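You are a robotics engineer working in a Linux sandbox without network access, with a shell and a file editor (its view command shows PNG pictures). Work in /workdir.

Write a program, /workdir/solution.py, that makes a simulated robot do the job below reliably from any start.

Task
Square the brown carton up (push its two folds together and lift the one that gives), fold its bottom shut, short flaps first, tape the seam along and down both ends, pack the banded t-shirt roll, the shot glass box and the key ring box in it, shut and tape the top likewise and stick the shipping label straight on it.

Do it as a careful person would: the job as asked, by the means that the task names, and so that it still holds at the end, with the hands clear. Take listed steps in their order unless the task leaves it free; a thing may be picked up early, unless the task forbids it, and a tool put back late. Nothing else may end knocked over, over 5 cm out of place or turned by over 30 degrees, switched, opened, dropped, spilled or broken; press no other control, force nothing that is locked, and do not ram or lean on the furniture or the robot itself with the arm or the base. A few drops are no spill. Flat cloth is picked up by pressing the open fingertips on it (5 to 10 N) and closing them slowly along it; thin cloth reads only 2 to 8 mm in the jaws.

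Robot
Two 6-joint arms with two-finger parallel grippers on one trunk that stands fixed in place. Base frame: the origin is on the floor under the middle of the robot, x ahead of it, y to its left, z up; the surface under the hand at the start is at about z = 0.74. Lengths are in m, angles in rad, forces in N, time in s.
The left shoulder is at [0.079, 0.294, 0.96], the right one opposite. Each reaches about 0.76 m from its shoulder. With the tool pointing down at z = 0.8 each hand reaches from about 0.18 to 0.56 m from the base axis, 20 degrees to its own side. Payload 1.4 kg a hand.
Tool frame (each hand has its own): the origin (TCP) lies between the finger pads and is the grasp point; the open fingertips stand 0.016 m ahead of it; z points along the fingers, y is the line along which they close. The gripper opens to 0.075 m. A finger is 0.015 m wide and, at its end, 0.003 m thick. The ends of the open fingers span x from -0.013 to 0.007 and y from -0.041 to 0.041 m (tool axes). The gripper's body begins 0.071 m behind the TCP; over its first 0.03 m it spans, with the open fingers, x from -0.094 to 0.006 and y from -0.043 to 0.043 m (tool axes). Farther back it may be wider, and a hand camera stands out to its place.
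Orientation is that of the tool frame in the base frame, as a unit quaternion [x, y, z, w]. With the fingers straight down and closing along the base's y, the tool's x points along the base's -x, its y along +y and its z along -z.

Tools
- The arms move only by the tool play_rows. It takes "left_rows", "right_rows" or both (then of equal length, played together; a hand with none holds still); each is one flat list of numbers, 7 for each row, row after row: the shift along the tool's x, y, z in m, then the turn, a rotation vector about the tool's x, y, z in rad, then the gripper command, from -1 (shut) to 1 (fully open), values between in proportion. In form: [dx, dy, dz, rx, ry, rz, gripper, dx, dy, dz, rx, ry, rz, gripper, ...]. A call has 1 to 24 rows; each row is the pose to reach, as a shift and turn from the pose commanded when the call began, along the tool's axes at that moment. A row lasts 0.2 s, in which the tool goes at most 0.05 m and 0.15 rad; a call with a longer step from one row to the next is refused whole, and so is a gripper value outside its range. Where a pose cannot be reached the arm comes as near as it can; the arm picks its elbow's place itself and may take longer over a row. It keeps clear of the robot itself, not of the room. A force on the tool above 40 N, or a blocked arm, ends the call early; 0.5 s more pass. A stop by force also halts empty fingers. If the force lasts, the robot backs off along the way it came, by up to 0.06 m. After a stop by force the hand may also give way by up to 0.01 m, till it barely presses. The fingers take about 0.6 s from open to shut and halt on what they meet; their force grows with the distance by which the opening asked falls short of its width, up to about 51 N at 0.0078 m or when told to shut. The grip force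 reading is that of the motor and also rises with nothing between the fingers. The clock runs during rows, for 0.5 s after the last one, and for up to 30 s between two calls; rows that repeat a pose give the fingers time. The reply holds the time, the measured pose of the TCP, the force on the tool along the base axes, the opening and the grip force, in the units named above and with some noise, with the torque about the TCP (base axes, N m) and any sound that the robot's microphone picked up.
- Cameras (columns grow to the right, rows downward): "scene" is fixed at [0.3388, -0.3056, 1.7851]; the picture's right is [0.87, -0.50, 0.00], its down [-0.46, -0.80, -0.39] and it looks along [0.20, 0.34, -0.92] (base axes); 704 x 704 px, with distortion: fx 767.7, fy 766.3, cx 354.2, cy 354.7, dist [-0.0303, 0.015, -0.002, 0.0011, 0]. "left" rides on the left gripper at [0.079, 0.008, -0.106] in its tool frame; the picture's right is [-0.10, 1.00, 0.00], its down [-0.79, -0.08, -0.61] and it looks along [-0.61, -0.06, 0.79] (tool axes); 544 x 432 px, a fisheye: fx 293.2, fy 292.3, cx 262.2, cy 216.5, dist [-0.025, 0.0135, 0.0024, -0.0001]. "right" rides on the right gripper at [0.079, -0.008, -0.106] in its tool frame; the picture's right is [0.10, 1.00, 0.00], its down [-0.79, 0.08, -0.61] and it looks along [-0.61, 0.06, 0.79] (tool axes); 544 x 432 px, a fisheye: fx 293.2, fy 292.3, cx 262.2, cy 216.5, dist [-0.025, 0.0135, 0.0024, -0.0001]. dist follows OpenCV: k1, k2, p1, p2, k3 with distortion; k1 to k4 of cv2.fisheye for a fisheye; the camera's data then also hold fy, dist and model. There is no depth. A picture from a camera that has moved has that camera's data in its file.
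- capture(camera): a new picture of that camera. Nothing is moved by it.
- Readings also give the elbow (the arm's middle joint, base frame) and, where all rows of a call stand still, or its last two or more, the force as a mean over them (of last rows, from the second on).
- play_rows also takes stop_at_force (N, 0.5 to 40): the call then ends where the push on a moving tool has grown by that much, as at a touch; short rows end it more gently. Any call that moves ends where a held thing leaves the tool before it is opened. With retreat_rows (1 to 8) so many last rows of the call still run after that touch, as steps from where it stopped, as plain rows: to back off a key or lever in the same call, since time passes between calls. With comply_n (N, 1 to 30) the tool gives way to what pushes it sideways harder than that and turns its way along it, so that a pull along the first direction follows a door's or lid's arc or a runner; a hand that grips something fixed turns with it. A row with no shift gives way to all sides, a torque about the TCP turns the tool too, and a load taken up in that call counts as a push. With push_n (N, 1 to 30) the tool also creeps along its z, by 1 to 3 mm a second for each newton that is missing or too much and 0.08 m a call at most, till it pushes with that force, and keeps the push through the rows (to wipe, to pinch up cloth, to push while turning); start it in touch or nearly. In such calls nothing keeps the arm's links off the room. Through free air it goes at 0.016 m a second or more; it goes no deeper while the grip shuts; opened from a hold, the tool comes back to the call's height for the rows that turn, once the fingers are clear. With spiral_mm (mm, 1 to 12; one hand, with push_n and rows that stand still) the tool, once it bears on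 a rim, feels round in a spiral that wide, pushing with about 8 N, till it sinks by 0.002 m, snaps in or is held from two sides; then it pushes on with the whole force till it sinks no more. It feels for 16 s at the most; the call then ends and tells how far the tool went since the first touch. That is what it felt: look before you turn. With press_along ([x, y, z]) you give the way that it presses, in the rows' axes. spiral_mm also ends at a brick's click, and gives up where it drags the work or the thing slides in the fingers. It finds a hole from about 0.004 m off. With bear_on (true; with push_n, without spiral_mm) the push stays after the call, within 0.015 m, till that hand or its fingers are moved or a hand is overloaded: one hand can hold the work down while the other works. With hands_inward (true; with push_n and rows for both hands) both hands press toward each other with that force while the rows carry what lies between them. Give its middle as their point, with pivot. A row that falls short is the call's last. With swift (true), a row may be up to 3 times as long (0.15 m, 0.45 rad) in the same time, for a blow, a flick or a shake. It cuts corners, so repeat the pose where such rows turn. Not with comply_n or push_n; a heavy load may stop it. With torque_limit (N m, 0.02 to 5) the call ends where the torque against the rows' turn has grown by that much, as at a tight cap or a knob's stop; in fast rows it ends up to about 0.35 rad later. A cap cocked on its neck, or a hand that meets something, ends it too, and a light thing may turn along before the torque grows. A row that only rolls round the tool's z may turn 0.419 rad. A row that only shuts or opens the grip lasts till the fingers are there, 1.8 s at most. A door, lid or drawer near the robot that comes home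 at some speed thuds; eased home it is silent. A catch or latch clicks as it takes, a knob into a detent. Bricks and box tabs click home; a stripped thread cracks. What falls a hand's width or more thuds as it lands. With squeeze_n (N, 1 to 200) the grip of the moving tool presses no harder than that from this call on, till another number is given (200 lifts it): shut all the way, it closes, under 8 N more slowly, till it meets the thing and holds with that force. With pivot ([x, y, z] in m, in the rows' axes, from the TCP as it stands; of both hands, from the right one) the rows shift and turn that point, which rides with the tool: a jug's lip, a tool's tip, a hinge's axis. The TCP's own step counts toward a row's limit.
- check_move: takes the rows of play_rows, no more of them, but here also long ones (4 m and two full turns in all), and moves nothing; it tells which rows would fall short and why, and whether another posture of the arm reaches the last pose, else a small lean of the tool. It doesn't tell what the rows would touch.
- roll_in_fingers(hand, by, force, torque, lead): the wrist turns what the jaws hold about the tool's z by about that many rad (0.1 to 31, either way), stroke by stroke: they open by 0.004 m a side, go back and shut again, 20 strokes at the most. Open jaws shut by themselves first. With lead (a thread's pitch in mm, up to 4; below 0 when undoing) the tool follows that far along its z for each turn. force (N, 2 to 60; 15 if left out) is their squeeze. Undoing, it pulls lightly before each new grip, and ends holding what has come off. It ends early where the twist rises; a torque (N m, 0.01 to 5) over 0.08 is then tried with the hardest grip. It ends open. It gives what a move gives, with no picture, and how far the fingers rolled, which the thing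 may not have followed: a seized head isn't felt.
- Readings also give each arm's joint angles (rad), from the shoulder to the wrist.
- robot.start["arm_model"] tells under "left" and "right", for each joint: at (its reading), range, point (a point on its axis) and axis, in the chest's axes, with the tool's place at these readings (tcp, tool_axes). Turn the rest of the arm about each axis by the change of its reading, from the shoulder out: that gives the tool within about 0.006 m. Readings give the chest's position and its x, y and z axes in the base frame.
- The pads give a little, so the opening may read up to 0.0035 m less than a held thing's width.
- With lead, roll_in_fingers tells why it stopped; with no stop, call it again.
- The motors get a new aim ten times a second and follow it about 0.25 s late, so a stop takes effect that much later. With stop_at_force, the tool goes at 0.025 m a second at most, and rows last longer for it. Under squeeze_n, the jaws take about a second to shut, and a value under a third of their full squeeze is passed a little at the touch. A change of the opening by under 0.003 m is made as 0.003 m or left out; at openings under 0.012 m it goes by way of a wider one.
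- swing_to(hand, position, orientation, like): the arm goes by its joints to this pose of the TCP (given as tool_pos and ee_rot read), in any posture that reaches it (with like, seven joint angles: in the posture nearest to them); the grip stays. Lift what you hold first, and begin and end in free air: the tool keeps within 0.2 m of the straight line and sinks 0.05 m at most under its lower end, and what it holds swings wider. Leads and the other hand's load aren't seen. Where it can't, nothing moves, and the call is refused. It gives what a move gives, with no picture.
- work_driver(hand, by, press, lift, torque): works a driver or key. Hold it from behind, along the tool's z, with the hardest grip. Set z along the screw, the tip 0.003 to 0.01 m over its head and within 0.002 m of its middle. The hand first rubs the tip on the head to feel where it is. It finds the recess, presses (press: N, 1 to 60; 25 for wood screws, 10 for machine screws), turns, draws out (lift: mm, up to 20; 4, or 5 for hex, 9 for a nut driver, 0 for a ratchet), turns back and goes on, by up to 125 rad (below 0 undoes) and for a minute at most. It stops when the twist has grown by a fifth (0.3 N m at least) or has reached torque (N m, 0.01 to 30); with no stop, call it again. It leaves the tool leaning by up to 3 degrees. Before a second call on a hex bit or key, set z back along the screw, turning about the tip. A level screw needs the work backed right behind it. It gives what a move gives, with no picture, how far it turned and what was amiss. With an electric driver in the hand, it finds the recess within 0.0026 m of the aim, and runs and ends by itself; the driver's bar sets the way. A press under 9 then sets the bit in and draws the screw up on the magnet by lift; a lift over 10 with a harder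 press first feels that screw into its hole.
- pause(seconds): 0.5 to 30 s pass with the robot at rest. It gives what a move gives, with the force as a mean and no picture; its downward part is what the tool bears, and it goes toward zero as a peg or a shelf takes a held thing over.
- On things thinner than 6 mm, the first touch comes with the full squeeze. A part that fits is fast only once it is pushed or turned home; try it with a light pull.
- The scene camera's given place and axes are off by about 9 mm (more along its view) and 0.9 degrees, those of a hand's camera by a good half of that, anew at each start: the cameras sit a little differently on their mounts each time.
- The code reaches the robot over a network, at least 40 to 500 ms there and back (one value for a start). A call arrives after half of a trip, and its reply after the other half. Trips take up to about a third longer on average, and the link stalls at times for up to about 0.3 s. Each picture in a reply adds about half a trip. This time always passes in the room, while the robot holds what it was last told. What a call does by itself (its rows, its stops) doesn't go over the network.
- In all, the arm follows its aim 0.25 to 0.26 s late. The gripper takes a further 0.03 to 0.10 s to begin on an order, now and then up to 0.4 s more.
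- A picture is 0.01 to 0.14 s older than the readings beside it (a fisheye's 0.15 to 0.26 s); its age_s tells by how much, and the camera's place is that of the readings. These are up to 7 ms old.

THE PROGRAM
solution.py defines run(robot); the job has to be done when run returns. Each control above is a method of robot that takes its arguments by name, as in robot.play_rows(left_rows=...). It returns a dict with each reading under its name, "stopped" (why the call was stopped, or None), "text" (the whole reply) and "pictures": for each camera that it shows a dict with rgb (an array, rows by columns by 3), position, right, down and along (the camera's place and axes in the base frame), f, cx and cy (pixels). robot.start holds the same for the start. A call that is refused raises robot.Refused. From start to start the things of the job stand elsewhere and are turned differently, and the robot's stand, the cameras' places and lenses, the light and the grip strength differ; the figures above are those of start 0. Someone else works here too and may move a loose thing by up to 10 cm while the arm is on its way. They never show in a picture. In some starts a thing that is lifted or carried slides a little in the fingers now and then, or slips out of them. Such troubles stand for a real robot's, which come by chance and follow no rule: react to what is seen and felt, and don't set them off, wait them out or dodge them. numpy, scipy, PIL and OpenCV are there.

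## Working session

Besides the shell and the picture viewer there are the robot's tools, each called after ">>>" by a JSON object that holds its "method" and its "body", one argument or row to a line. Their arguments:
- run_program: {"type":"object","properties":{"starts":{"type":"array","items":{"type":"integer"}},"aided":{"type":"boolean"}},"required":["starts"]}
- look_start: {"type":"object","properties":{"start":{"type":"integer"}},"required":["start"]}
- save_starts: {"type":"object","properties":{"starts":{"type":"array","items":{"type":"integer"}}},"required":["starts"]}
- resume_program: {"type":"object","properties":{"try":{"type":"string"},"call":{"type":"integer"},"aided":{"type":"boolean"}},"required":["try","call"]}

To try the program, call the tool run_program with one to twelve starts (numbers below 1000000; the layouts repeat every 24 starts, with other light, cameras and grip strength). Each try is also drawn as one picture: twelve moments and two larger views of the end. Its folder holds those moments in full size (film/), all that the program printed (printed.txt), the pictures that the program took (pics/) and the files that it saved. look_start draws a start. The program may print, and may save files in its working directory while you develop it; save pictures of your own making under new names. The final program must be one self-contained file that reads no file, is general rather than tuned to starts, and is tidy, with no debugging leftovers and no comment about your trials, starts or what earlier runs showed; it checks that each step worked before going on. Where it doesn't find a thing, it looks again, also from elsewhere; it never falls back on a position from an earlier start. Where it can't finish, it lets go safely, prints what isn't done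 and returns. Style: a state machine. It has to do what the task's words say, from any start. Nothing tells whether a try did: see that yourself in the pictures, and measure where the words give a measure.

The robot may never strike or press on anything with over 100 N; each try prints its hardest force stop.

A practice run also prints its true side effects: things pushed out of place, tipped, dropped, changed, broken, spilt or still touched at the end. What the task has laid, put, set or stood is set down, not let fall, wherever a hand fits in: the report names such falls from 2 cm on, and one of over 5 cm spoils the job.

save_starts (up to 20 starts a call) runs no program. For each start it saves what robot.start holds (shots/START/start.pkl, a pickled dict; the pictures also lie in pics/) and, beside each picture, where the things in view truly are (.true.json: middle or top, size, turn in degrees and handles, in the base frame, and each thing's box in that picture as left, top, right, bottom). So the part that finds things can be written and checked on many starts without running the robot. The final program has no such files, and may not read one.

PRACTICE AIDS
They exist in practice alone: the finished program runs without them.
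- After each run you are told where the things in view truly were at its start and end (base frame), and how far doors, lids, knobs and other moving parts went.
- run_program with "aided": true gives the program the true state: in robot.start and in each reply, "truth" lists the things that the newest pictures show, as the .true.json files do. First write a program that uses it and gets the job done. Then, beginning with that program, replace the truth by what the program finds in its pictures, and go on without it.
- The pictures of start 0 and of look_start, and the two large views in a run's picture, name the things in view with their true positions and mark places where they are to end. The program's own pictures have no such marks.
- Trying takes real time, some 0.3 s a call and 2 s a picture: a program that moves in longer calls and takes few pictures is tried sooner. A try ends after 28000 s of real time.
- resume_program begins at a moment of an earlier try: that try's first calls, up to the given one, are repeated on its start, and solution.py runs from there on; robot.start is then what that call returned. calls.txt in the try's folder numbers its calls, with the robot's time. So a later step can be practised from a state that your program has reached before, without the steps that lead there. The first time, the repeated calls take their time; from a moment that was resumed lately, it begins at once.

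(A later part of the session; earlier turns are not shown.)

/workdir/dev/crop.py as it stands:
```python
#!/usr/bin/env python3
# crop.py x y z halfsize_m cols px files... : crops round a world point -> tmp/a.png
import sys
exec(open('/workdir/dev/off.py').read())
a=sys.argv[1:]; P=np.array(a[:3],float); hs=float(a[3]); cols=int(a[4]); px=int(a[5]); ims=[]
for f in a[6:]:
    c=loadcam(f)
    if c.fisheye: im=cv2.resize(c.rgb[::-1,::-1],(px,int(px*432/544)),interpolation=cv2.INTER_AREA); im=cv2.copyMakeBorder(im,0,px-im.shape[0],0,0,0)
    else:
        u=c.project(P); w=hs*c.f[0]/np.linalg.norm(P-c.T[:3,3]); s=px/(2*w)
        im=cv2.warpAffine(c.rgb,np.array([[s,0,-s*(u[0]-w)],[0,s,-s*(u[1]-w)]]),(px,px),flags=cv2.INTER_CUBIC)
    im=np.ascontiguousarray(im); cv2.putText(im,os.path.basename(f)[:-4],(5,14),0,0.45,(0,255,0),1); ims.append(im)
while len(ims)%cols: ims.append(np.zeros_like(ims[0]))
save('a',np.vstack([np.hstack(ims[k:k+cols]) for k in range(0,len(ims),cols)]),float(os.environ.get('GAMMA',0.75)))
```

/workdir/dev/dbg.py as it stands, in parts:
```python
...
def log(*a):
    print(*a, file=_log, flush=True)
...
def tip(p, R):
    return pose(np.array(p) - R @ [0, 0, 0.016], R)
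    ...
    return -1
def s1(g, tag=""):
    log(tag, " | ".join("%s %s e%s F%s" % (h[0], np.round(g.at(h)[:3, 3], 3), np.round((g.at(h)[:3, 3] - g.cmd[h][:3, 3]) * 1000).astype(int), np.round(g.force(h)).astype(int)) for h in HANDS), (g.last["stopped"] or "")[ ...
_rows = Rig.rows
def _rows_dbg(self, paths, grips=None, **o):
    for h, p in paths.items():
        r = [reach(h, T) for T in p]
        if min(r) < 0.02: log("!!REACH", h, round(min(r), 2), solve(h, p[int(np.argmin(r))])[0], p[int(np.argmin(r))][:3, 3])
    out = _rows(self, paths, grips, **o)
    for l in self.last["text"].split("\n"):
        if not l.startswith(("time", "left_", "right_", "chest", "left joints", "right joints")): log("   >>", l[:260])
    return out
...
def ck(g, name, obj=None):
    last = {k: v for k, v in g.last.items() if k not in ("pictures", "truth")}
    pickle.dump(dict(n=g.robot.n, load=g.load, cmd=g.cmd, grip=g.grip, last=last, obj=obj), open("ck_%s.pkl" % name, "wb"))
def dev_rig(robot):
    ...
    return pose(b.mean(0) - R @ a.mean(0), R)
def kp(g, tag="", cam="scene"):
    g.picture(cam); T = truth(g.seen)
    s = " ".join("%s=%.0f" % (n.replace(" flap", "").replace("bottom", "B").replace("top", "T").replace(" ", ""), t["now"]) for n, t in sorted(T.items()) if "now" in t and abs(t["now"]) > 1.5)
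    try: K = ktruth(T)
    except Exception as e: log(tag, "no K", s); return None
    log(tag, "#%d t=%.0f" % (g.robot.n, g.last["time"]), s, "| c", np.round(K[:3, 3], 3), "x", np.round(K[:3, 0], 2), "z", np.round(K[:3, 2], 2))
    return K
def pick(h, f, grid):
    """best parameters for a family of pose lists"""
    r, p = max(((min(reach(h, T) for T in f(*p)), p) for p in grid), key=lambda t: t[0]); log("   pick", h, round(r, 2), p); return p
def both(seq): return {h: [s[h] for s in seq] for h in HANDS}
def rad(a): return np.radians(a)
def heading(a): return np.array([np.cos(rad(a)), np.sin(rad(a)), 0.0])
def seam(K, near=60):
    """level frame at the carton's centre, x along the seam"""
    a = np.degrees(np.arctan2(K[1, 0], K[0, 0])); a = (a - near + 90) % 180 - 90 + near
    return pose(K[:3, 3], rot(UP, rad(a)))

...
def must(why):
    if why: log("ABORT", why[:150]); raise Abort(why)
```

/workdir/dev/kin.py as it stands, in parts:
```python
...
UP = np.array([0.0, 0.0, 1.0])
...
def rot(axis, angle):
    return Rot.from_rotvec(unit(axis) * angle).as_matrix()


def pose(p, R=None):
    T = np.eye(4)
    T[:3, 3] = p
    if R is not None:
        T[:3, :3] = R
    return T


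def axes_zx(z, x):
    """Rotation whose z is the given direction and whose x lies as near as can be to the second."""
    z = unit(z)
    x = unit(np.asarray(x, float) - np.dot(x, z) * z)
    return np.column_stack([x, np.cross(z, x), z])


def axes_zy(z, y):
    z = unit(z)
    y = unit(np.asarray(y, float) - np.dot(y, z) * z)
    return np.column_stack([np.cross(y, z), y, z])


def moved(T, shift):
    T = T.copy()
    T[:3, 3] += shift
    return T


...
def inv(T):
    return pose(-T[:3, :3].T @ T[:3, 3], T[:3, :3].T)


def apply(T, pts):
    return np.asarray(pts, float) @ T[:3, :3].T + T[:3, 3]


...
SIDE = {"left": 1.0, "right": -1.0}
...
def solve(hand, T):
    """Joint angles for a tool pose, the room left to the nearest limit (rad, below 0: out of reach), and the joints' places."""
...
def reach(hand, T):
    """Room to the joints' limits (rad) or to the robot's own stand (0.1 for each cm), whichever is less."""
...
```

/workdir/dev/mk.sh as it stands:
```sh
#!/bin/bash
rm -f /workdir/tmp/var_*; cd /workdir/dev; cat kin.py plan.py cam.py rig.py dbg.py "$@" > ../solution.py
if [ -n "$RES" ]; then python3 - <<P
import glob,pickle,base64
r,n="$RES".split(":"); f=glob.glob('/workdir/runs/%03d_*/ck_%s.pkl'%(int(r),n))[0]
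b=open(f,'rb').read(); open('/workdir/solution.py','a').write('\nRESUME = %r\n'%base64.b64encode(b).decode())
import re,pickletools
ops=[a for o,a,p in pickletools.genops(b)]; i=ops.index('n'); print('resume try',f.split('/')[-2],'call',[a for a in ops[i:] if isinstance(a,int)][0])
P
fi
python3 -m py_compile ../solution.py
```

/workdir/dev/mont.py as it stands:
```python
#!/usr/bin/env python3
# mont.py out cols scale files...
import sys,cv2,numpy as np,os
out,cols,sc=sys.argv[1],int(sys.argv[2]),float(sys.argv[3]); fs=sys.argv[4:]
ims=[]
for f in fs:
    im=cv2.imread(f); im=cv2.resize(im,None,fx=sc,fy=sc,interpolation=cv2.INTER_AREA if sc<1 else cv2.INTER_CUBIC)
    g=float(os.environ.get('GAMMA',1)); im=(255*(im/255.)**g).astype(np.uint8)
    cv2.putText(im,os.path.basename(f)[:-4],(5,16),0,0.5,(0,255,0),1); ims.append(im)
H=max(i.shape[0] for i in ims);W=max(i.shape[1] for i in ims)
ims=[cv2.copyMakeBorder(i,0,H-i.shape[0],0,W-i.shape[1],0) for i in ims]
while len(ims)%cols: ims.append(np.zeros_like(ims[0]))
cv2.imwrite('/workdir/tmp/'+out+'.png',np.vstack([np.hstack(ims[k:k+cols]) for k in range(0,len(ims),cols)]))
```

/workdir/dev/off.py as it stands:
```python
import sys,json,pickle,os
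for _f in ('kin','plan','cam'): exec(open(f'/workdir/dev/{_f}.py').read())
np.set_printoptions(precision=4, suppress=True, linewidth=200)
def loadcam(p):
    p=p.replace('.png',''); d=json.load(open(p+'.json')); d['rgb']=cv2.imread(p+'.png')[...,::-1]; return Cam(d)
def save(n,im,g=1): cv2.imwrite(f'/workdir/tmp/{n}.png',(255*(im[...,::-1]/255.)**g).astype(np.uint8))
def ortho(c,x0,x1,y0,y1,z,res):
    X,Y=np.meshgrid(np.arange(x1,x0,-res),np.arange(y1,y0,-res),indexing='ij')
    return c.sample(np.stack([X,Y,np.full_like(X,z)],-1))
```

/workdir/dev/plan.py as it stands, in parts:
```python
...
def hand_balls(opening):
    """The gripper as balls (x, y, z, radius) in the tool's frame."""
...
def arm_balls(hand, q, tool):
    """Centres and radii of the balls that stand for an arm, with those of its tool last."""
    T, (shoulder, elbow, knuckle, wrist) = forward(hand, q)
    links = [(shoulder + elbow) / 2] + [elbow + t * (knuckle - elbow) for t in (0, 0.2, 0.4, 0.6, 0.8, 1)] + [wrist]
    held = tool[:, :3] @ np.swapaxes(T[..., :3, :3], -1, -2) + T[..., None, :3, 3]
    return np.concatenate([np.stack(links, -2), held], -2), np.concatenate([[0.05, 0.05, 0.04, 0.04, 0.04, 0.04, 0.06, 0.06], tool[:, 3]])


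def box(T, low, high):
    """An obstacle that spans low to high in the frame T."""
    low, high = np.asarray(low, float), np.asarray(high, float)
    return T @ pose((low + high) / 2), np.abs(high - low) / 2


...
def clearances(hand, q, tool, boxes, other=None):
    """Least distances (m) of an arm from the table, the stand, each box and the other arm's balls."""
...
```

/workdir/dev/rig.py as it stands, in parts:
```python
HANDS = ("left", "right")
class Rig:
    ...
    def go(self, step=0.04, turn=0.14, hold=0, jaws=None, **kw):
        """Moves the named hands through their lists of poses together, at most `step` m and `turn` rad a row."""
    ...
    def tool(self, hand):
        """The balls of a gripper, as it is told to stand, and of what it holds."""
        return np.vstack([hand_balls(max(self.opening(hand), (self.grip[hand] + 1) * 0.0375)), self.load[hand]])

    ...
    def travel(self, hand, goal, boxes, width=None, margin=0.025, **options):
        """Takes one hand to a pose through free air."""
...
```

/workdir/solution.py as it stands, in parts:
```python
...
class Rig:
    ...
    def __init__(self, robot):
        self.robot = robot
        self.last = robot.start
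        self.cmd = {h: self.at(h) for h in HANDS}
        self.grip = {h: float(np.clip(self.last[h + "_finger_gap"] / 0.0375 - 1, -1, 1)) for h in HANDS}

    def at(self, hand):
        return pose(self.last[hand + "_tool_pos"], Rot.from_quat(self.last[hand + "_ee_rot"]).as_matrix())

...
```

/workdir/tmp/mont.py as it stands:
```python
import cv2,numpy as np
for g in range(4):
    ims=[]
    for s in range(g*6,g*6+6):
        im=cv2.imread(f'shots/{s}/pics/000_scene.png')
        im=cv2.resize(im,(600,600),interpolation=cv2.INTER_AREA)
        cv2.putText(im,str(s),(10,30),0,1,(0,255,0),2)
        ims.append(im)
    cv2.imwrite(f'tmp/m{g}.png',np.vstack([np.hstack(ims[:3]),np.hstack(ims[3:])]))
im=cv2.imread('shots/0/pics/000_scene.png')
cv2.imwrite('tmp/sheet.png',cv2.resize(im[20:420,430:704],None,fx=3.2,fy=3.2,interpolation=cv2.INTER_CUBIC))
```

```bash
cd /workdir && cat tmp/gs.py; cat dev/e8.py; python3 dev/crop.py 0.6 0.25 0.16 1 700 shots/14/pics/*scene.png; python3 -c "
import json,glob
d=json.load(open(glob.glob('shots/14/pics/*scene.true.json')[0]))
for t in (d if isinstance(d,list) else d['things']): print(json.dumps(t)[:420])"
```

```text
exec(open('dev/off.py').read())
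ROLLER = np.array([0.234, -0.033, 0.0])
def G(p, psi, a):
    t = np.array([np.cos(np.radians(psi)), np.sin(np.radians(psi)), 0])
    a = np.radians(a); xg = -t * np.cos(a) - UP * np.sin(a); yg = -t * np.sin(a) + UP * np.cos(a)
    R = np.column_stack([xg, yg, np.cross(xg, yg)]); return pose(np.array(p) - R @ ROLLER, R)
def HGf(b,flip=-1,x=0.04):
    b=np.radians(b); return pose([x, 0, -0.004], axes_zx([np.sin(b), 0, -np.cos(b)], [flip, 0, 0]))
if __name__=='__main__':
  for top in (0.918,0.848):
    res=[]
    for b,flip in ((0,-1),(20,-1),(40,-1),(55,-1),(0,1),(20,1),(40,1)):
      HG=HGf(b,flip); best=[]
      for psi in range(-180,180,15):
        t=np.array([np.cos(np.radians(psi)), np.sin(np.radians(psi)), 0])
        for x in (0.32,0.38,0.44,0.5):
          for y in (-0.08,0,0.08,0.16):
            c=np.array([x,y,top]); r=9
            for s,z,a in ((-0.12,-0.05,100),(0.12,-0.05,35),(-0.115,0.015,100),(0.12,0.01,45),(-0.09,0.012,60),(0.12,-0.05,65)):
                r=min(r,reach('left',G(c+t*s+[0,0,z],psi,a)@HG))
                if r<-0.1: break
            best.append((round(float(r),2),psi,x,y))
      best.sort(reverse=True); print(top,b,flip,best[:6])
def flat_pose(g):
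    """frame on the table: origin under the front/right crease's middle, x toward the top end, y toward the left fold"""
    t = tr(g)["inside"]; a = np.radians(t["yaw"] + 90); R = rot(UP, a)
    return pose(np.array([t["top"][0], t["top"][1], 0.74]) + R @ [0.044, -0.105, 0], R)
def run(robot):
    g = dev_rig(robot)
    C = flat_pose(g); D = pose([0.43, 0.02, 0.74])
    RL = axes_zx([0.1, -0.2, -1], [-1, 0, 0]); RR = axes_zx([0.1, 0.3, -1], [-1, 0, 0])
    def hands(C, h): return dict(left=C @ tip([0, 0.16, h], RL), right=C @ tip([0, -0.08, h], RR))
    g.go(**hands(C, 0.1), jaws={"left": 0, "right": 0}); g.go(**hands(C, 0.025)); g.go(**hands(C, -0.004), step=0.008); s1(g, "press")
    g.go(**hands(D, -0.004), step=0.01); s1(g, "drag"); g.go(**hands(D, 0.08))
    C = flat_pose(g); log(C[:3, 3]); ck(g, "std", C)
    RL = axes_zx([0.8, 0, -1], [0, 1, 0]); RR = axes_zx([0.35, 0.8, -1], [-1, 0, 0])
    L = C @ tip([-0.125 - 0.018, 0.12, 0.0], RL); R = C @ tip([0.0, -0.15 - 0.025, 0.004], RR)
    g.go(left=[moved(L, [0, 0, 0.06]), moved(L, [0, 0, 0.02])], right=[moved(R, [0, 0, 0.08]), moved(R, [0, 0, 0.02])])
    g.go(left=moved(L, [0, 0, -0.012]), right=R, step=0.01); s1(g, "table")
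    L[2, 3] = g.at("left")[2, 3] + 0.006
    g.go(left=moved(L, [0, 0, 0.004])); s1(g, "hover"); g.go(left=moved(L, [0.028, 0, 0]), step=0.005); s1(g, "slid")
    g.go(left=moved(L, [0.028, 0, -0.025]), step=0.005); s1(g, "pin")
    C = flat_pose(g)
    R1 = C @ tip([0.0, -0.15 + 0.015, 0.004], RR)
    g.go(right=R1, step=0.005)
    g.go(right=moved(R1, [0, 0.008, 0.04]), step=0.004); s1(g); tr(g); ck(g, "a", C)
    def arc(a, r):
        a = np.radians(a)
        return C @ tip([0.02, -r * np.cos(a) - 0.003 * np.sin(a), 0.003 + r * np.sin(a)], RR)
    g.go(right=[arc(a, 0.135 - 0.0007 * (a - 18)) for a in range(18, 41, 2)], step=0.01); s1(g); tr(g, "40")
    for top in (95, 125, 145, 165, 178):
        g.go(right=[arc(a, 0.12) for a in range(45, top + 1, 5)]); s1(g); tr(g, "at %d" % top)
        if top == 95: ck(g, "sq", C)
        g.go(right=[arc(a, 0.12) for a in range(top - 5, 39, -5)]); tr(g, "   back")
{"name": "banded t-shirt roll", "centre": [0.453, 0.375, 0.76], "size": [0.15, 0.054, 0.04], "yaw": 15.0, "tilt": 0, "foot_top_z": [0.74, 0.78], "box": [250, 179, 298, 232]}
{"name": "brown carton inside", "top": [0.418, 0.173, 0.818], "size": [0.198, 0.138], "yaw": -88.0}
{"name": "shot glass box", "centre": [0.525, -0.192, 0.762], "size": [0.088, 0.045, 0.045], "yaw": -73.0, "tilt": 0, "foot_top_z": [0.74, 0.785], "box": [435, 438, 500, 500]}
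{"name": "key ring box", "centre": [0.381, -0.274, 0.753], "size": [0.09, 0.05, 0.026], "yaw": 40.0, "tilt": 0, "foot_top_z": [0.74, 0.766], "box": [391, 530, 441, 600]}
{"name": "shipping label", "centre": [0.641, -0.197, 0.815], "size": [0.076, 0.114, 0.0], "yaw": -86.0, "tilt": 0, "foot_top_z": [0.814, 0.816], "box": [493, 388, 582, 470]}
{"name": "brown carton left bottom flap", "centre": [0.377, 0.202, 0.748], "handles": [[0.348, 0.177, 0.749]], "moves": "turns", "axis": [0.04, -1.0, 0.03], "pivot": [0.415, 0.203, 0.748], "now": 0.0, "shut_open": [90.0, 0.0], "box": [228, 273, 308, 360]}
{"name": "brown carton front bottom flap", "centre": [0.374, 0.172, 0.742], "handles": [[0.343, 0.205, 0.742]], "moves": "turns", "axis": [-0.04, 1.0, 0.0], "pivot": [0.412, 0.173, 0.742], "now": 0.0, "shut_open": [90.0, 0.0], "box": [226, 295, 306, 393]}
{"name": "brown carton left wall", "centre": [0.462, 0.205, 0.748], "moves": "turns", "axis": [-1.0, -0.04, 0.0], "pivot": [0.465, 0.13, 0.749], "now": 2.0, "shut_open": [90.0, 0.0], "box": [264, 246, 355, 338]}
{"name": "silicone wrap", "centre": [0.472, -0.398, 0.772], "size": [0.052, 0.051, 0.064], "yaw": -90.0, "tilt": 0, "foot_top_z": [0.74, 0.804], "box": [493, 588, 538, 628]}
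{"name": "silicone wrap", "centre": [0.472, -0.315, 0.772], "size": [0.052, 0.051, 0.064], "yaw": -90.0, "tilt": 0, "foot_top_z": [0.74, 0.804], "box": [463, 538, 506, 576]}
{"name": "brown carton back bottom flap", "centre": [0.38, 0.022, 0.751], "handles": [[0.351, -0.013, 0.751]], "moves": "turns", "axis": [0.04, -1.0, 0.0], "pivot": [0.418, 0.023, 0.751], "now": 0.0, "shut_open": [90.0, 0.0], "box": [269, 342, 373, 467]}
{"name": "brown carton left top flap", "centre": [0.547, 0.208, 0.748], "handles": [[0.576, 0.209, 0.748]], "moves": "turns", "axis": [-0.04, 1.0, -0.03], "pivot": [0.509, 0.207, 0.748], "now": 0.0, "shut_open": [90.0, 0.0], "box": [311, 228, 391, 309]}
{"name": "brown carton front top flap", "centre": [0.552, 0.178, 0.742], "handles": [[0.581, 0.179, 0.742]], "moves": "turns", "axis": [0.04, -1.0, 0.0], "pivot": [0.514, 0.177, 0.742], "now": 0.0, "shut_open": [90.0, 0.0], "box": [348, 227, 394, 311]}
{"name": "brown carton right bottom flap", "centre": [0.385, -0.008, 0.744], "handles": [[0.354, 0.015, 0.744]], "moves": "turns", "axis": [-0.04, 1.0, -0.03], "pivot": [0.423, -0.007, 0.744], "now": -0.0, "shut_open": [90.0, 0.0]}
{"name": "brown carton back wall", "centre": [0.468, 0.025, 0.751], "moves": "turns", "axis": [-1.0, -0.04, 0.0], "pivot": [0.472, -0.08, 0.749], "now": 178.0, "shut_open": [90.0, 0.0], "box": [306, 310, 427, 444]}
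{"name": "silicone wrap", "centre": [0.555, -0.398, 0.772], "size": [0.052, 0.051, 0.064], "yaw": -90.0, "tilt": 0, "foot_top_z": [0.74, 0.804], "box": [537, 558, 586, 597]}Traceback (most recent call last):
  File "/workdir/dev/crop.py", line 5, in <module>
    a=sys.argv[1:]; P=np.array(a[:3],float); hs=float(a[3]); cols=int(a[4]); px=int(a[5]); ims=[]
                                                                                ~~~^^^^^^
ValueError: invalid literal for int() with base 10: 'shots/14/pics/000_scene.png'
```

View /workdir/tmp/a.png

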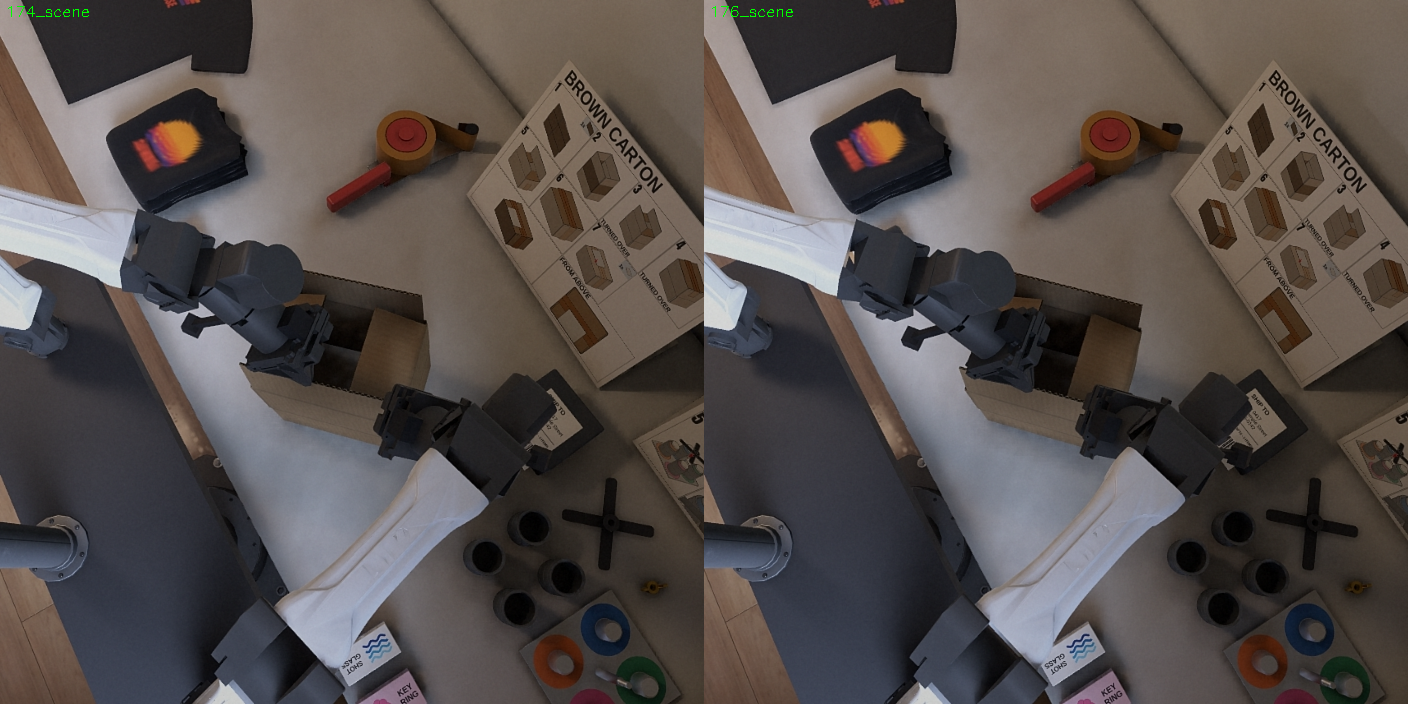

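```bash
cd /workdir && ls runs | head -40 | tr '\n' ' '; ls runs/00[3-6]*/pics | head -60 | grep png | tr '\n' ' '; ls tmp | tr '\n' ' '; python3 - <<'E'
exec(open('/workdir/dev/off.py').read())
ims=[]
for s in (14,3,7,10):
    c=loadcam(f'/workdir/shots/{s}/pics/000_scene.png')
    ims.append(ortho(c,0.38,0.9,0.1,0.5,0.769,0.0008))
save('a',np.hstack(ims[:3]),0.7)
E
```

```text
003_start2 004_start7 005_start7 006_start20 007_start14 008_start14 009_start14 010_start14 011_start14 012_start14 013_start14 014_start7 015_start7 016_start7 017_start7 018_start14 019_start38 019_start62 020_start14 021_start14 022_start14 023_start14 024_start14 025_start14 026_start14 027_start14 028_start14 029_start14 030_start14 031_start14 032_start14 033_start14 034_start14 035_start14 036_start14 037_start14 038_start14 000_left.png 000_right.png 000_scene.png 001_scene.png 000_left.png 000_right.png 000_scene.png 002_left.png 004_left.png 007_left.png 010_right.png 011_scene.png 000_left.png 000_right.png 000_scene.png 003_left.png 006_left.png 008_left.png 010_scene.png 013_right.png 018_right.png 000_left.png 000_right.png 000_scene.png 003_left.png 004_right.png a.png cl.py cl2.py cl3.py cl4.py fitg.py fitg2.py fitg3.py gs.py gs2.py m0.png m1.png m2.png m3.png map.py mont.py s1.py sheet.png t1.py tab.py tab2.py v.py 
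```

View /workdir/tmp/a.png

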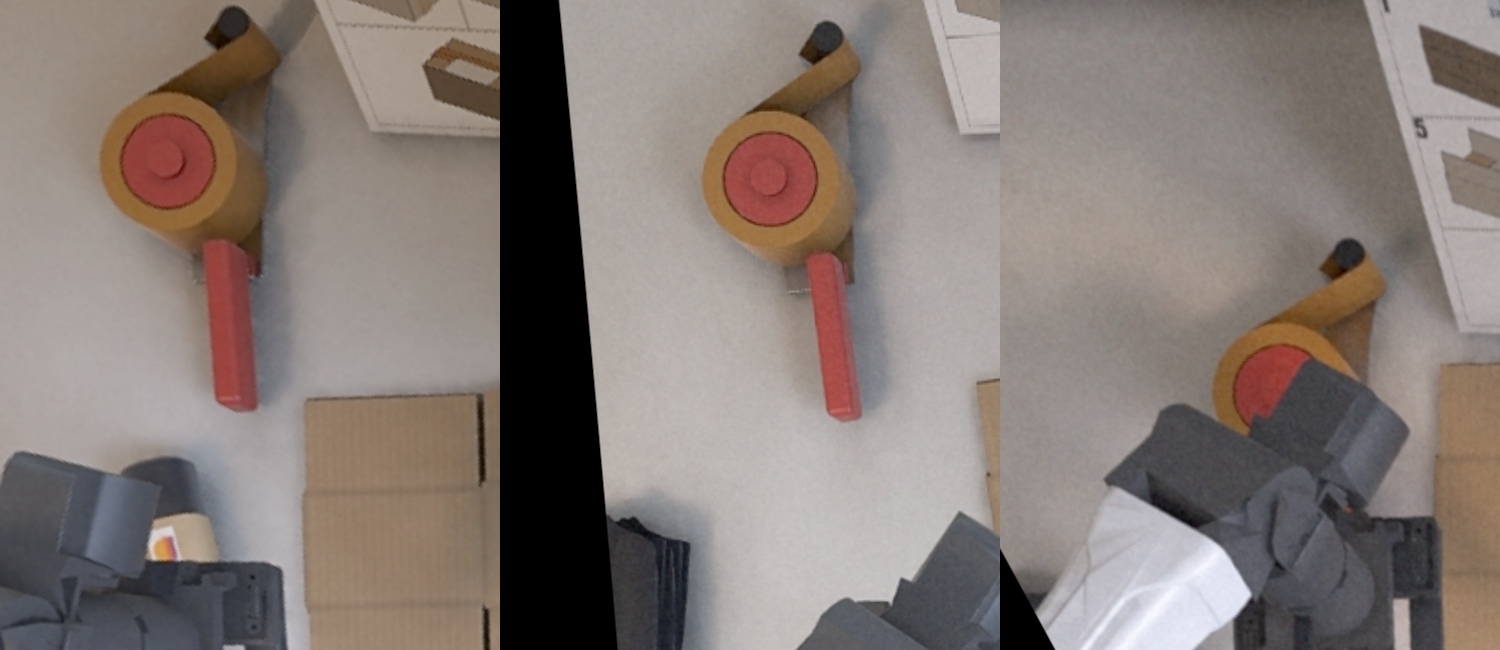

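```bash
cd /workdir && GAMMA=0.7 python3 dev/mont.py a 3 1 runs/004*/pics/00[247]_left.png runs/005*/pics/00[368]_left.png
```

```text
(no output)
```

View /workdir/tmp/a.png

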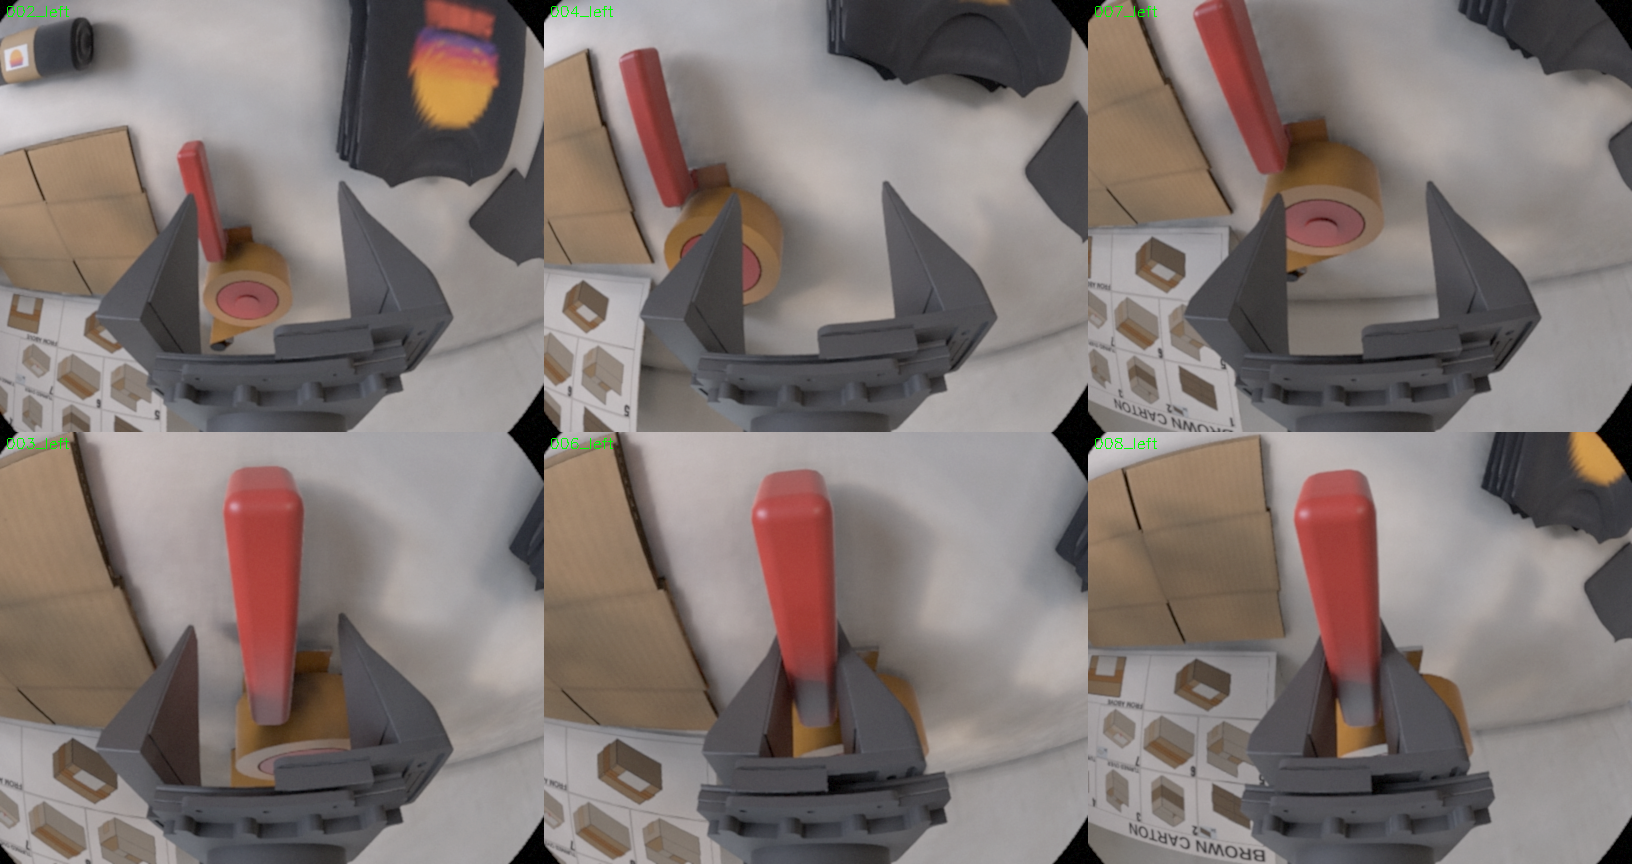

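```bash
cd /workdir && cat > dev/gun.py <<'E'
ROLLER = np.array([0.234, -0.033, 0.0])
GUN_BALLS = np.array([[-0.045, 0, 0, 0.02], [-0.015, 0, 0, 0.02], [0.015, 0, 0, 0.02], [0.05, 0, 0, 0.02], [0.127, 0.027, 0, 0.058],
                      [0.1, -0.01, -0.018, 0.014], [0.19, -0.015, 0, 0.026], [0.234, -0.033, 0.014, 0.0135], [0.234, -0.033, -0.014, 0.0135]])
def gunpose(S, s, z, a, y=0):
    """gun with its roller at (s, y, z) in the seam frame S, handle raised by a degrees toward +x"""
    a = np.radians(a); t = np.array([1.0, 0, 0]); xg = -t * np.cos(a) - UP * np.sin(a); yg = -t * np.sin(a) + UP * np.cos(a)
    R = np.column_stack([xg, yg, np.cross(xg, yg)]); return S @ pose(np.array([s, y, z]) - R @ ROLLER, R)
def HGf(b, flip, x=0.04):
    b = np.radians(b); return pose([x, 0, -0.004], axes_zx([np.sin(b), 0, -np.cos(b)], [flip, 0, 0]))
def gunload(HG): return np.column_stack([apply(inv(HG), GUN_BALLS[:, :3]), GUN_BALLS[:, 3]])
def holdpose(S, s, off, p, z=0.0, y=0.0):
    o, p = np.radians(off), np.radians(p)
    R = axes_zx([np.cos(o) * np.cos(p), np.sin(o) * np.cos(p), -np.sin(p)], [-np.cos(o), -np.sin(o), 0])
    return S @ pose(np.array([s, y, z]) - R @ [0.007, 0, 0.016], R)
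E
cat > tmp/gs3.py <<'E'
exec(open('/workdir/dev/off.py').read()); exec(open('/workdir/dev/gun.py').read())
import itertools
res=[]
for top in (0.918,):
 for b,flip in ((0,1),(15,1),(-15,1),(30,1),(0,-1),(30,-1),(50,-1)):
  HG=HGf(b,flip); tool=np.vstack([hand_balls(.022),gunload(HG)]); out=[]
  for psi,x,y in itertools.product(range(-15,106,15),(0.36,0.40,0.44,0.48),(-0.08,-0.04,0,0.04,0.08)):
    S=pose([x,y,top],rot(UP,np.radians(psi)))
    P=[gunpose(S,*p)@HG for p in ((-0.122,-0.05,95),(-0.122,0.012,95),(-0.05,0.012,90),(0.0,0.012,65),(0.12,0.01,50),(0.122,-0.05,40))]
    r=min(reach('left',T) for T in P)
    if r<0.03: continue
    q=np.array([solve('left',T)[0] for T in P[:3]]); best=(-9,)
    for s,off,p in itertools.product((0.02,0.05),(40,55,65),(35,45,60)):
        H=holdpose(S,s,off,p); rr=min(reach('right',H),reach('right',moved(H,[0,0,.05])))
        if rr<0.05: continue
        o=arm_balls('right',solve('right',H)[0],hand_balls(.075))
        c=clearances('left',q,tool,[],o)[:,-1]
        best=max(best,(round(c.min(),3),np.round(c,3).tolist(),s,off,p,round(rr,2)))
    out.append((round(min(r,10*best[0]),2),round(r,2),psi,x,y,best[1:]))
  out.sort(reverse=True); print(top,b,flip); [print('   ',str(o).replace('np.float64','')) for o in out[:4]]
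E
python3 tmp/gs3.py
```

```text
0.918 0 1
    ((0.22), (0.28), 15, 0.4, 0.04, ([0.064, 0.062, 0.022], 0.05, 65, 60, (0.08)))
    ((0.2), (0.32), 15, 0.4, 0, ([0.055, 0.051, 0.02], 0.05, 65, 60, (0.31)))
    ((0.19), (0.52), 30, 0.44, 0, ([0.02, 0.019, 0.019], 0.05, 65, 45, (0.14)))
    ((0.19), (0.37), 30, 0.4, 0, ([0.03, 0.027, 0.019], 0.05, 65, 45, (0.51)))
0.918 15 1
    ((0.19), (0.35), 30, 0.4, 0, ([0.03, 0.027, 0.019], 0.05, 65, 45, (0.51)))
    ((0.19), (0.29), 30, 0.4, 0.04, ([0.041, 0.04, 0.019], 0.05, 65, 45, (0.35)))
    ((0.19), (0.23), 30, 0.4, 0.08, ([0.052, 0.052, 0.019], 0.05, 65, 45, (0.14)))
    ((0.16), (0.41), 30, 0.4, -0.04, ([0.03, 0.027, 0.016], 0.05, 65, 35, (0.64)))
0.918 -15 1
    ((0.2), (0.2), 15, 0.4, 0, ([0.055, 0.051, 0.02], 0.05, 65, 60, (0.31)))
    ((0.19), (0.23), 30, 0.4, 0.04, ([0.041, 0.04, 0.019], 0.05, 65, 45, (0.35)))
    ((0.19), (0.21), 30, 0.44, 0, ([0.02, 0.019, 0.019], 0.05, 65, 45, (0.14)))
    ((0.19), (0.21), 30, 0.4, 0, ([0.03, 0.027, 0.019], 0.05, 65, 45, (0.51)))
0.918 30 1
    ((0.16), (0.31), 45, 0.36, 0.04, ([0.019, 0.019, 0.016], 0.05, 65, 35, (0.5)))
    ((0.16), (0.28), 45, 0.36, 0.08, ([0.029, 0.029, 0.016], 0.05, 65, 35, (0.37)))
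    ((0.11), (0.28), 45, 0.4, 0.04, ([0.012, 0.011, 0.016], 0.05, 65, 35, (0.15)))
    ((0.06), (0.13), 45, 0.4, 0.08, ([0.017, 0.018, 0.006], 0.05, 55, 35, (0.36)))
0.918 0 -1
0.918 30 -1
0.918 50 -1
```

```bash
cd /workdir && cat >> dev/dbg.py <<'E'
import itertools
def arms_apart(L, R, wl=0.0, wr=0.0):
    return clearances("left", solve("left", L)[0], hand_balls(wl), [], arm_balls("right", solve("right", R)[0], hand_balls(wr)))[-1]
def carton_box(F, top=0.125): return box(F, [-0.112, -0.082, -0.13], [0.112, 0.082, top])
def up(T, z): return moved(T, [0, 0, z])
E
cat > dev/e23.py <<'E'
def run(robot):
    g = dev_rig(robot); F = seam(g.obj); S = pose([0.40, 0.0, 0.866], rot(UP, rad(25)))
    g.go(**{h: moved(g.cmd[h], [0, SIDE[h] * 0.08, 0.06]) for h in HANDS})
    must(g.travel("right", pose([0.3, -0.3, 1.0], axes_zx([0.3, 0, -1], [-1, 0, 0])), [carton_box(F)]))
    def grip(lean, s, up=0): return pose([0.02, 0.077, 0.105 + up], axes_zy([-np.sin(rad(lean)), 0, -np.cos(rad(lean))], [0, s, 0]))
    p = pick("left", lambda *p: [F @ grip(*p, 0.05), F @ grip(*p), S @ grip(*p), S @ grip(*p, 0.05)], itertools.product((-30, -15, 0, 15, 30), (1, -1)))
    must(g.travel("left", F @ grip(*p, 0.05), [carton_box(F)], 0.05)); g.go(left=F @ grip(*p)); g.go(jaws={"left": 0}, hold=4)
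    g.go(left=S @ grip(*p, 0.004), turn=0.08, step=0.02); g.go(jaws={"left": 0.04}, hold=3); g.go(left=S @ grip(*p, 0.05)); F = seam(kp(g, "turned"), 25); ck(g, "turned", F)
    def push(h, a, lean, side, roll, r=0.05):
        s = SIDE[h]; a = rad(a)
        R = axes_zx([side, -s * lean, -1], heading(roll))
        return F @ tip([0, s * (0.0767 - r * np.sin(a) + 0.012 * np.cos(a)), 0.051 + r * np.cos(a) + 0.004 * np.sin(a)], R)
    P = {h: pick(h, lambda *p: [up(push(h, -20, *p), 0.02), push(h, 120, *p)], itertools.product((0.8,), (0, 0.3, 0.6), (180, 180 - 45 * SIDE[h], 180 - 90 * SIDE[h]))) for h in HANDS}
    Q = lambda a: {h: push(h, a, *P[h]) for h in HANDS}
    log("apart", arms_apart(*Q(90).values()))
    for h in HANDS: must(g.travel(h, moved(Q(-20)[h], F[:3, 1] * SIDE[h] * 0.01), [carton_box(F)], 0.0))
    for a0, a1 in ((-15, 40), (45, 90), (95, 130)):
        must(g.go(**both([Q(a) for a in range(a0, a1 + 1, 5)]))); s1(g, a1); kp(g)
    g.go(**both([Q(a) for a in range(120, 19, -10)])); F = seam(kp(g, "off"), 25); ck(g, "long", F)
    B = [carton_box(F, 0.1)]
    must(g.travel("left", pose([0.3, 0.3, 0.98], axes_zx([0, 0, -1], [-1, 0, 0])), B))
    T = up(F, 0.052)
    must(g.travel("right", holdpose(T, 0.05, 62, 48, 0.06), B, 0.075))
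    for z in (0.02, 0, -0.015, -0.03):
        g.go(right=holdpose(T, 0.05, 62, 48, z), step=0.01); s1(g, z); kp(g)
    ck(g, "held", F)
E
RES=36:short dev/mk.sh gun.py e23.py
```

```text
resume try 036_start14 call 121
```

>>> {"method": "resume_program", "body": {
  "try": "036_start14",
  "call": 121,
  "aided": true
}}

```text
start 14: the program crashed; ended at 228 s after 3 calls; force stops 0; side effects: none; picture: runs/039_start14/film.png
truly, at the start (base frame, m): banded t-shirt roll middle [0.453, 0.375, 0.76], turned 15.0 degrees; brown carton inside top [0.418, 0.173, 0.818], turned -88.0 degrees; shot glass box middle [0.525, -0.192, 0.762], turned -73.0 degrees; key ring box middle [0.381, -0.274, 0.753], turned 40.0 degrees; shipping label middle [0.641, -0.197, 0.815], turned -86.0 degrees; brown carton left bottom flap middle [0.377, 0.202, 0.748], turned to 0.0 degrees (shut 90.0, open 0.0); brown carton front bottom flap middle [0.374, 0.172, 0.742], turned to 0.0 degrees (shut 90.0, open 0.0); brown carton left wall middle [0.462, 0.205, 0.748], turned to 2.0 degrees (shut 90.0, open 0.0); silicone wrap middle [0.472, -0.398, 0.772], turned -90.0 degrees; silicone wrap middle [0.472, -0.315, 0.772], turned -90.0 degrees; brown carton back bottom flap middle [0.38, 0.022, 0.751], turned to 0.0 degrees (shut 90.0, open 0.0); brown carton left top flap middle [0.547, 0.208, 0.748], turned to 0.0 degrees (shut 90.0, open 0.0); brown carton front top flap middle [0.552, 0.178, 0.742], turned to 0.0 degrees (shut 90.0, open 0.0); brown carton right bottom flap middle [0.385, -0.008, 0.744], turned to -0.0 degrees (shut 90.0, open 0.0); brown carton back wall middle [0.468, 0.025, 0.751], turned to 178.0 degrees (shut 90.0, open 0.0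); silicone wrap middle [0.555, -0.398, 0.772], turned -90.0 degrees
truly, at the end (base frame, m): brown carton middle [0.278, 0.015, 0.866], turned -82.0 degrees; banded t-shirt roll middle [0.27, 0.389, 0.76], turned 0.0 degrees; brown carton inside top [0.353, 0.027, 0.911], turned -82.0 degrees; shot glass box middle [0.253, -0.342, 0.762], turned -179.0 degrees; key ring box middle [0.248, -0.418, 0.753], turned 1.0 degrees; shipping label middle [0.641, -0.197, 0.815], turned -86.0 degrees; brown carton front bottom flap middle [0.277, 0.015, 0.955], turned to -1.5 degrees (shut 90.0, open 0.0); brown carton left bottom flap middle [0.342, 0.094, 0.928], turned to 67.6 degrees (shut 90.0, open 0.0); brown carton right bottom flap middle [0.366, -0.047, 0.926], turned to 70.2 degrees (shut 90.0, open 0.0); brown carton back bottom flap middle [0.431, 0.031, 0.955], turned to -1.4 degrees (shut 90.0, open 0.0); brown carton left wall middle [0.338, 0.129, 0.866], turned to 87.3 degrees (shut 90.0, open 0.0); brown carton right wall middle [0.37, -0.082, 0.866], turned to 87.3 degrees (shut 90.0, open 0.0); brown carton back wall middle [0.43, 0.031, 0.866], turned to 92.7 degrees (shut 90.0, open 0.0); brown carton front top flap middle [0.278, 0.015, 0.778], turned to 0.3 degrees (shut 90.0, open 0.0); brown carton left top flap middle [0.338, 0.129, 0.782], turned to 0.0 degrees (shut 90.0, open 0.0); brown carton right top flap middle [0.37, -0.082, 0.782], turned to -0.0 degrees (shut 90.0, open 0.0)
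truly, parts that move: brown carton left bottom flap turns from 90 (shut) to 0 (open) degrees: 0 at the start, 0 to 67.6 on the way, 67.6 at the end; brown carton front bottom flap turns from 90 (shut) to 0 (open) degrees: 0 at the start, -1.5 to 0 on the way, -1.5 at the end; brown carton left wall turns from 90 (shut) to 0 (open) degrees: 2 at the start, 2 to 87.3 on the way, 87.3 at the end; brown carton back bottom flap turns from 90 (shut) to 0 (open) degrees: 0 at the start, -1.4 to 0 on the way, -1.4 at the end; brown carton left top flap turns from 90 (shut) to 0 (open) degrees: 0 at the start, 0 to 0 on the way, 0 at the end; brown carton front top flap turns from 90 (shut) to 0 (open) degrees: 0 at the start, 0 to 0.3 on the way, 0.3 at the end; brown carton right bottom flap turns from 90 (shut) to 0 (open) degrees: -0 at the start, -0 to 70.2 on the way, 70.2 at the end; brown carton back wall turns from 90 (shut) to 0 (open) degrees: 178 at the start, 92.7 to 178 on the way, 92.7 at the end
Traceback (most recent call last):
  File "solution.py", line 511, in run
    must(g.travel("left", F @ grip(*p, 0.05), [carton_box(F)], 0.05)); g.go(left=F @ grip(*p)); g.go(jaws={"left": 0}, hold=4)
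    ~~~~^^^^^^^^^^^^^^^^^^^^^^^^^^^^^^^^^^^^^^^^^^^^^^^^^^^^^^^^^^^^^
  File "solution.py", line 485, in must
    if why: log("ABORT", why[:150]); raise Abort(why)
                                     ^^^^^^^^^^^^^^^^
<run_path>.Abort: out of reach
```

```bash
cd /workdir && dev/show; python3 dev/crop.py 0.4 0 0.9 0.25 4 400 $(ls $(dev/last)pics/*scene.png | tail -8)
```

```text
/workdir/runs/039_start14/
   pick left -0.06 (0, -1)
!!REACH left -0.06 [ 0.9527  0.4622  1.0871  1.5923  1.5708 -0.4808] [0.275  0.0328 1.0213]
   >> left hand out of reach, approached as far as the arm can: row 7 (row 7: joint 4 at its end (1 is at the shoulder); short by 0.007 m and 0.052 rad)
ABORT out of reach
    ~~~~^^^^^^^^^^^^^^^^^^^^^^^^^^^^^^^^^^^^^^^^^^^^^^^^^^^^^^^^^^^^^
  File "solution.py", line 485, in must
    if why: log("ABORT", why[:150]); raise Abort(why)
                                     ^^^^^^^^^^^^^^^^
<run_path>.Abort: out of reach
124 227.6 s play_rows
```

View /workdir/tmp/a.png

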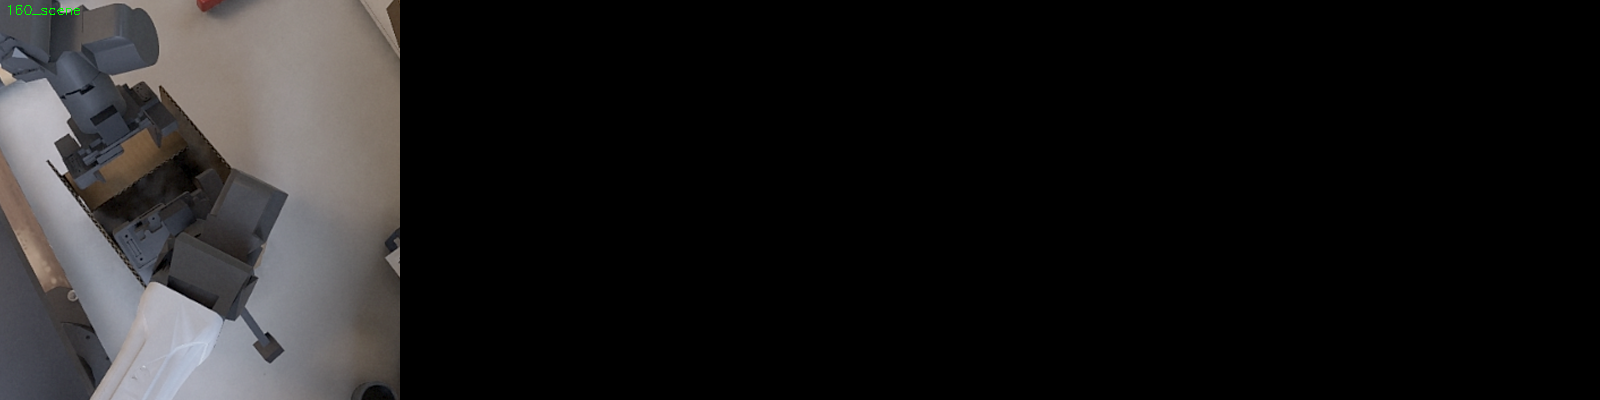

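```bash
cd /workdir && python3 - <<'E'
s=open('/workdir/dev/dbg.py').read()
s=s.replace('''def kp(g, tag="", cam="scene"):
''','''DRY = False
def kp(g, tag="", cam="scene", want=None):
    if DRY:
        if want is not None: g.dryK = want
        return getattr(g, "dryK", g.obj)
''')
s=s.replace('''def s1(g, tag=""):
''','''def s1(g, tag=""):
    if DRY: return
''')
s=s.replace('''    out = _rows(self, paths, grips, **o)
''','''    if DRY:
        n = len(next(iter(paths.values()))); c = 9
        for k in range(n):
            P = {h: paths[h][k] if h in paths else self.cmd[h] for h in HANDS}
            c = min(c, clearances("left", solve("left", P["left"])[0], self.tool("left"), [], arm_balls("right", solve("right", P["right"])[0], self.tool("right")))[-1])
        if c < 0.005: log("!!ARMS", round(c, 3))
    out = _rows(self, paths, grips, **o)
''')
open('/workdir/dev/dbg.py','w').write(s)
E
cat > dev/dry <<'E'
#!/usr/bin/env python3
import os,sys,traceback
os.makedirs('/workdir/tmp/dry',exist_ok=True); os.chdir('/workdir/tmp/dry')
exec(open('/workdir/solution.py').read()); DRY=True
log=print
class R:
    Refused=Exception; start={}
    def __init__(s): s.g=None
    def reply(s):
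        d={'stopped':None,'text':'','time':0,'truth':[],'pictures':{'scene':None,'left':None,'right':None}}
        for h in HANDS:
            T=s.g.cmd[h]; d.update({h+'_tool_pos':list(T[:3,3]),h+'_ee_rot':list(Rot.from_matrix(T[:3,:3]).as_quat()),h+'_force':[0,0,0],h+'_finger_gap':(s.g.grip[h]+1)*.0375})
        return d
    def __getattr__(s,k): return lambda **kw: s.reply()
r=R(); _d=dev_rig
def dev_rig(robot):
    r.g=_d(robot); return r.g
try: run(r)
except Abort: traceback.print_exc(limit=2)
os.system('rm -f /workdir/tmp/var_*')
E
chmod +x dev/dry
python3 - <<'E'
s=open('/workdir/dev/e23.py').read()
s=s.replace('''def grip(lean, s, up=0): return pose([0.02, 0.077, 0.105 + up], axes_zy([-np.sin(rad(lean)), 0, -np.cos(rad(lean))], [0, s, 0]))''','''def grip(lean, s, x, up=0): return pose([x, 0.077, 0.105 + up], axes_zy([-np.sin(rad(lean)), 0, -np.cos(rad(lean))], [0, s, 0]))''')
s=s.replace("(1, -1)))","(1, -1), (-0.04, 0, 0.04)))").replace("*p, 0.05)","*p, 0.045)").replace('kp(g, "turned")','kp(g, "turned", want=S)')
open('/workdir/dev/e23.py','w').write(s)
E
RES=36:short dev/mk.sh gun.py e23.py; dev/dry
```

```text
resume try 036_start14 call 121
   >> 
   >> 
   pick left -0.03 (0, -1, 0.04)
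!!REACH left 0.0 [ 0.9272  0.375   1.2327  1.5339  1.5708 -0.5063] [0.2722 0.0526 1.0163]
   >> 
   >> 
   >> 
!!REACH left 0.01 [ 0.6519  0.4317  1.3177  1.3922  1.5708 -2.0533] [0.4037 0.0867 0.975 ]
   >> 
!!REACH left 0.01 [ 0.6519  0.4317  1.3177  1.3922  1.5708 -2.0533] [0.4037 0.0867 0.975 ]
   >> 
!!REACH left -0.03 [ 0.6519  0.4598  1.1121  1.5696  1.5708 -2.0533] [0.4037 0.0867 1.016 ]
   >> 
   pick left 0.97 (0.8, 0.3, 90.0)
   pick right 0.65 (0.8, 0.6, 225.0)
apart 0.02817136147297776
   >> 
   >> 
   >> 
   >> 
   >> 
   >> 
   >> 
   >> 
   >> 
   >> 
   >> 
   >> 
```

```bash
cd /workdir && sed -i 's/if not l.startswith((/if l and not l.startswith((/' dev/dbg.py && python3 - <<'E'
s=open('/workdir/dev/e23.py').read()
a=s.index('    g.go(**{h: moved(g.cmd[h], [0, SIDE'); b=s.index('    def push')
s=s[:a]+'''    must(g.travel("left", pose([0.3, 0.3, 1.0], axes_zx([0.3, 0, -1], [-1, 0, 0])), [carton_box(F)]))
    def grip(lean, s, x, up=0): return pose([x, -0.077, 0.105 + up], axes_zy([np.sin(rad(lean)), 0, -np.cos(rad(lean))], [0, s, 0]))
    p = pick("right", lambda *p: [F @ grip(*p, 0.05), F @ grip(*p), S @ grip(*p), S @ grip(*p, 0.05)], itertools.product((0, 15, 30), (1, -1), (-0.04, 0, 0.04)))
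    must(g.travel("right", F @ grip(*p, 0.05), [carton_box(F)], 0.05)); g.go(right=F @ grip(*p)); g.go(jaws={"right": 0}, hold=4)
    g.go(right=S @ grip(*p, 0.004), turn=0.08, step=0.02); g.go(jaws={"right": 0.04}, hold=3); g.go(right=S @ grip(*p, 0.05)); F = seam(kp(g, "turned", want=S), 25); ck(g, "turned", F)
'''+s[b:]
open('/workdir/dev/e23.py','w').write(s)
E
RES=37:turned dev/mk.sh gun.py e23.py; dev/dry
```

```text
resume try 037_start14 call 128
   pick right 0.46 (30, 1, -0.04)
   pick left 0.97 (0.8, 0.3, 90.0)
   pick right 0.65 (0.8, 0.6, 225.0)
apart 0.02817136147297776
```

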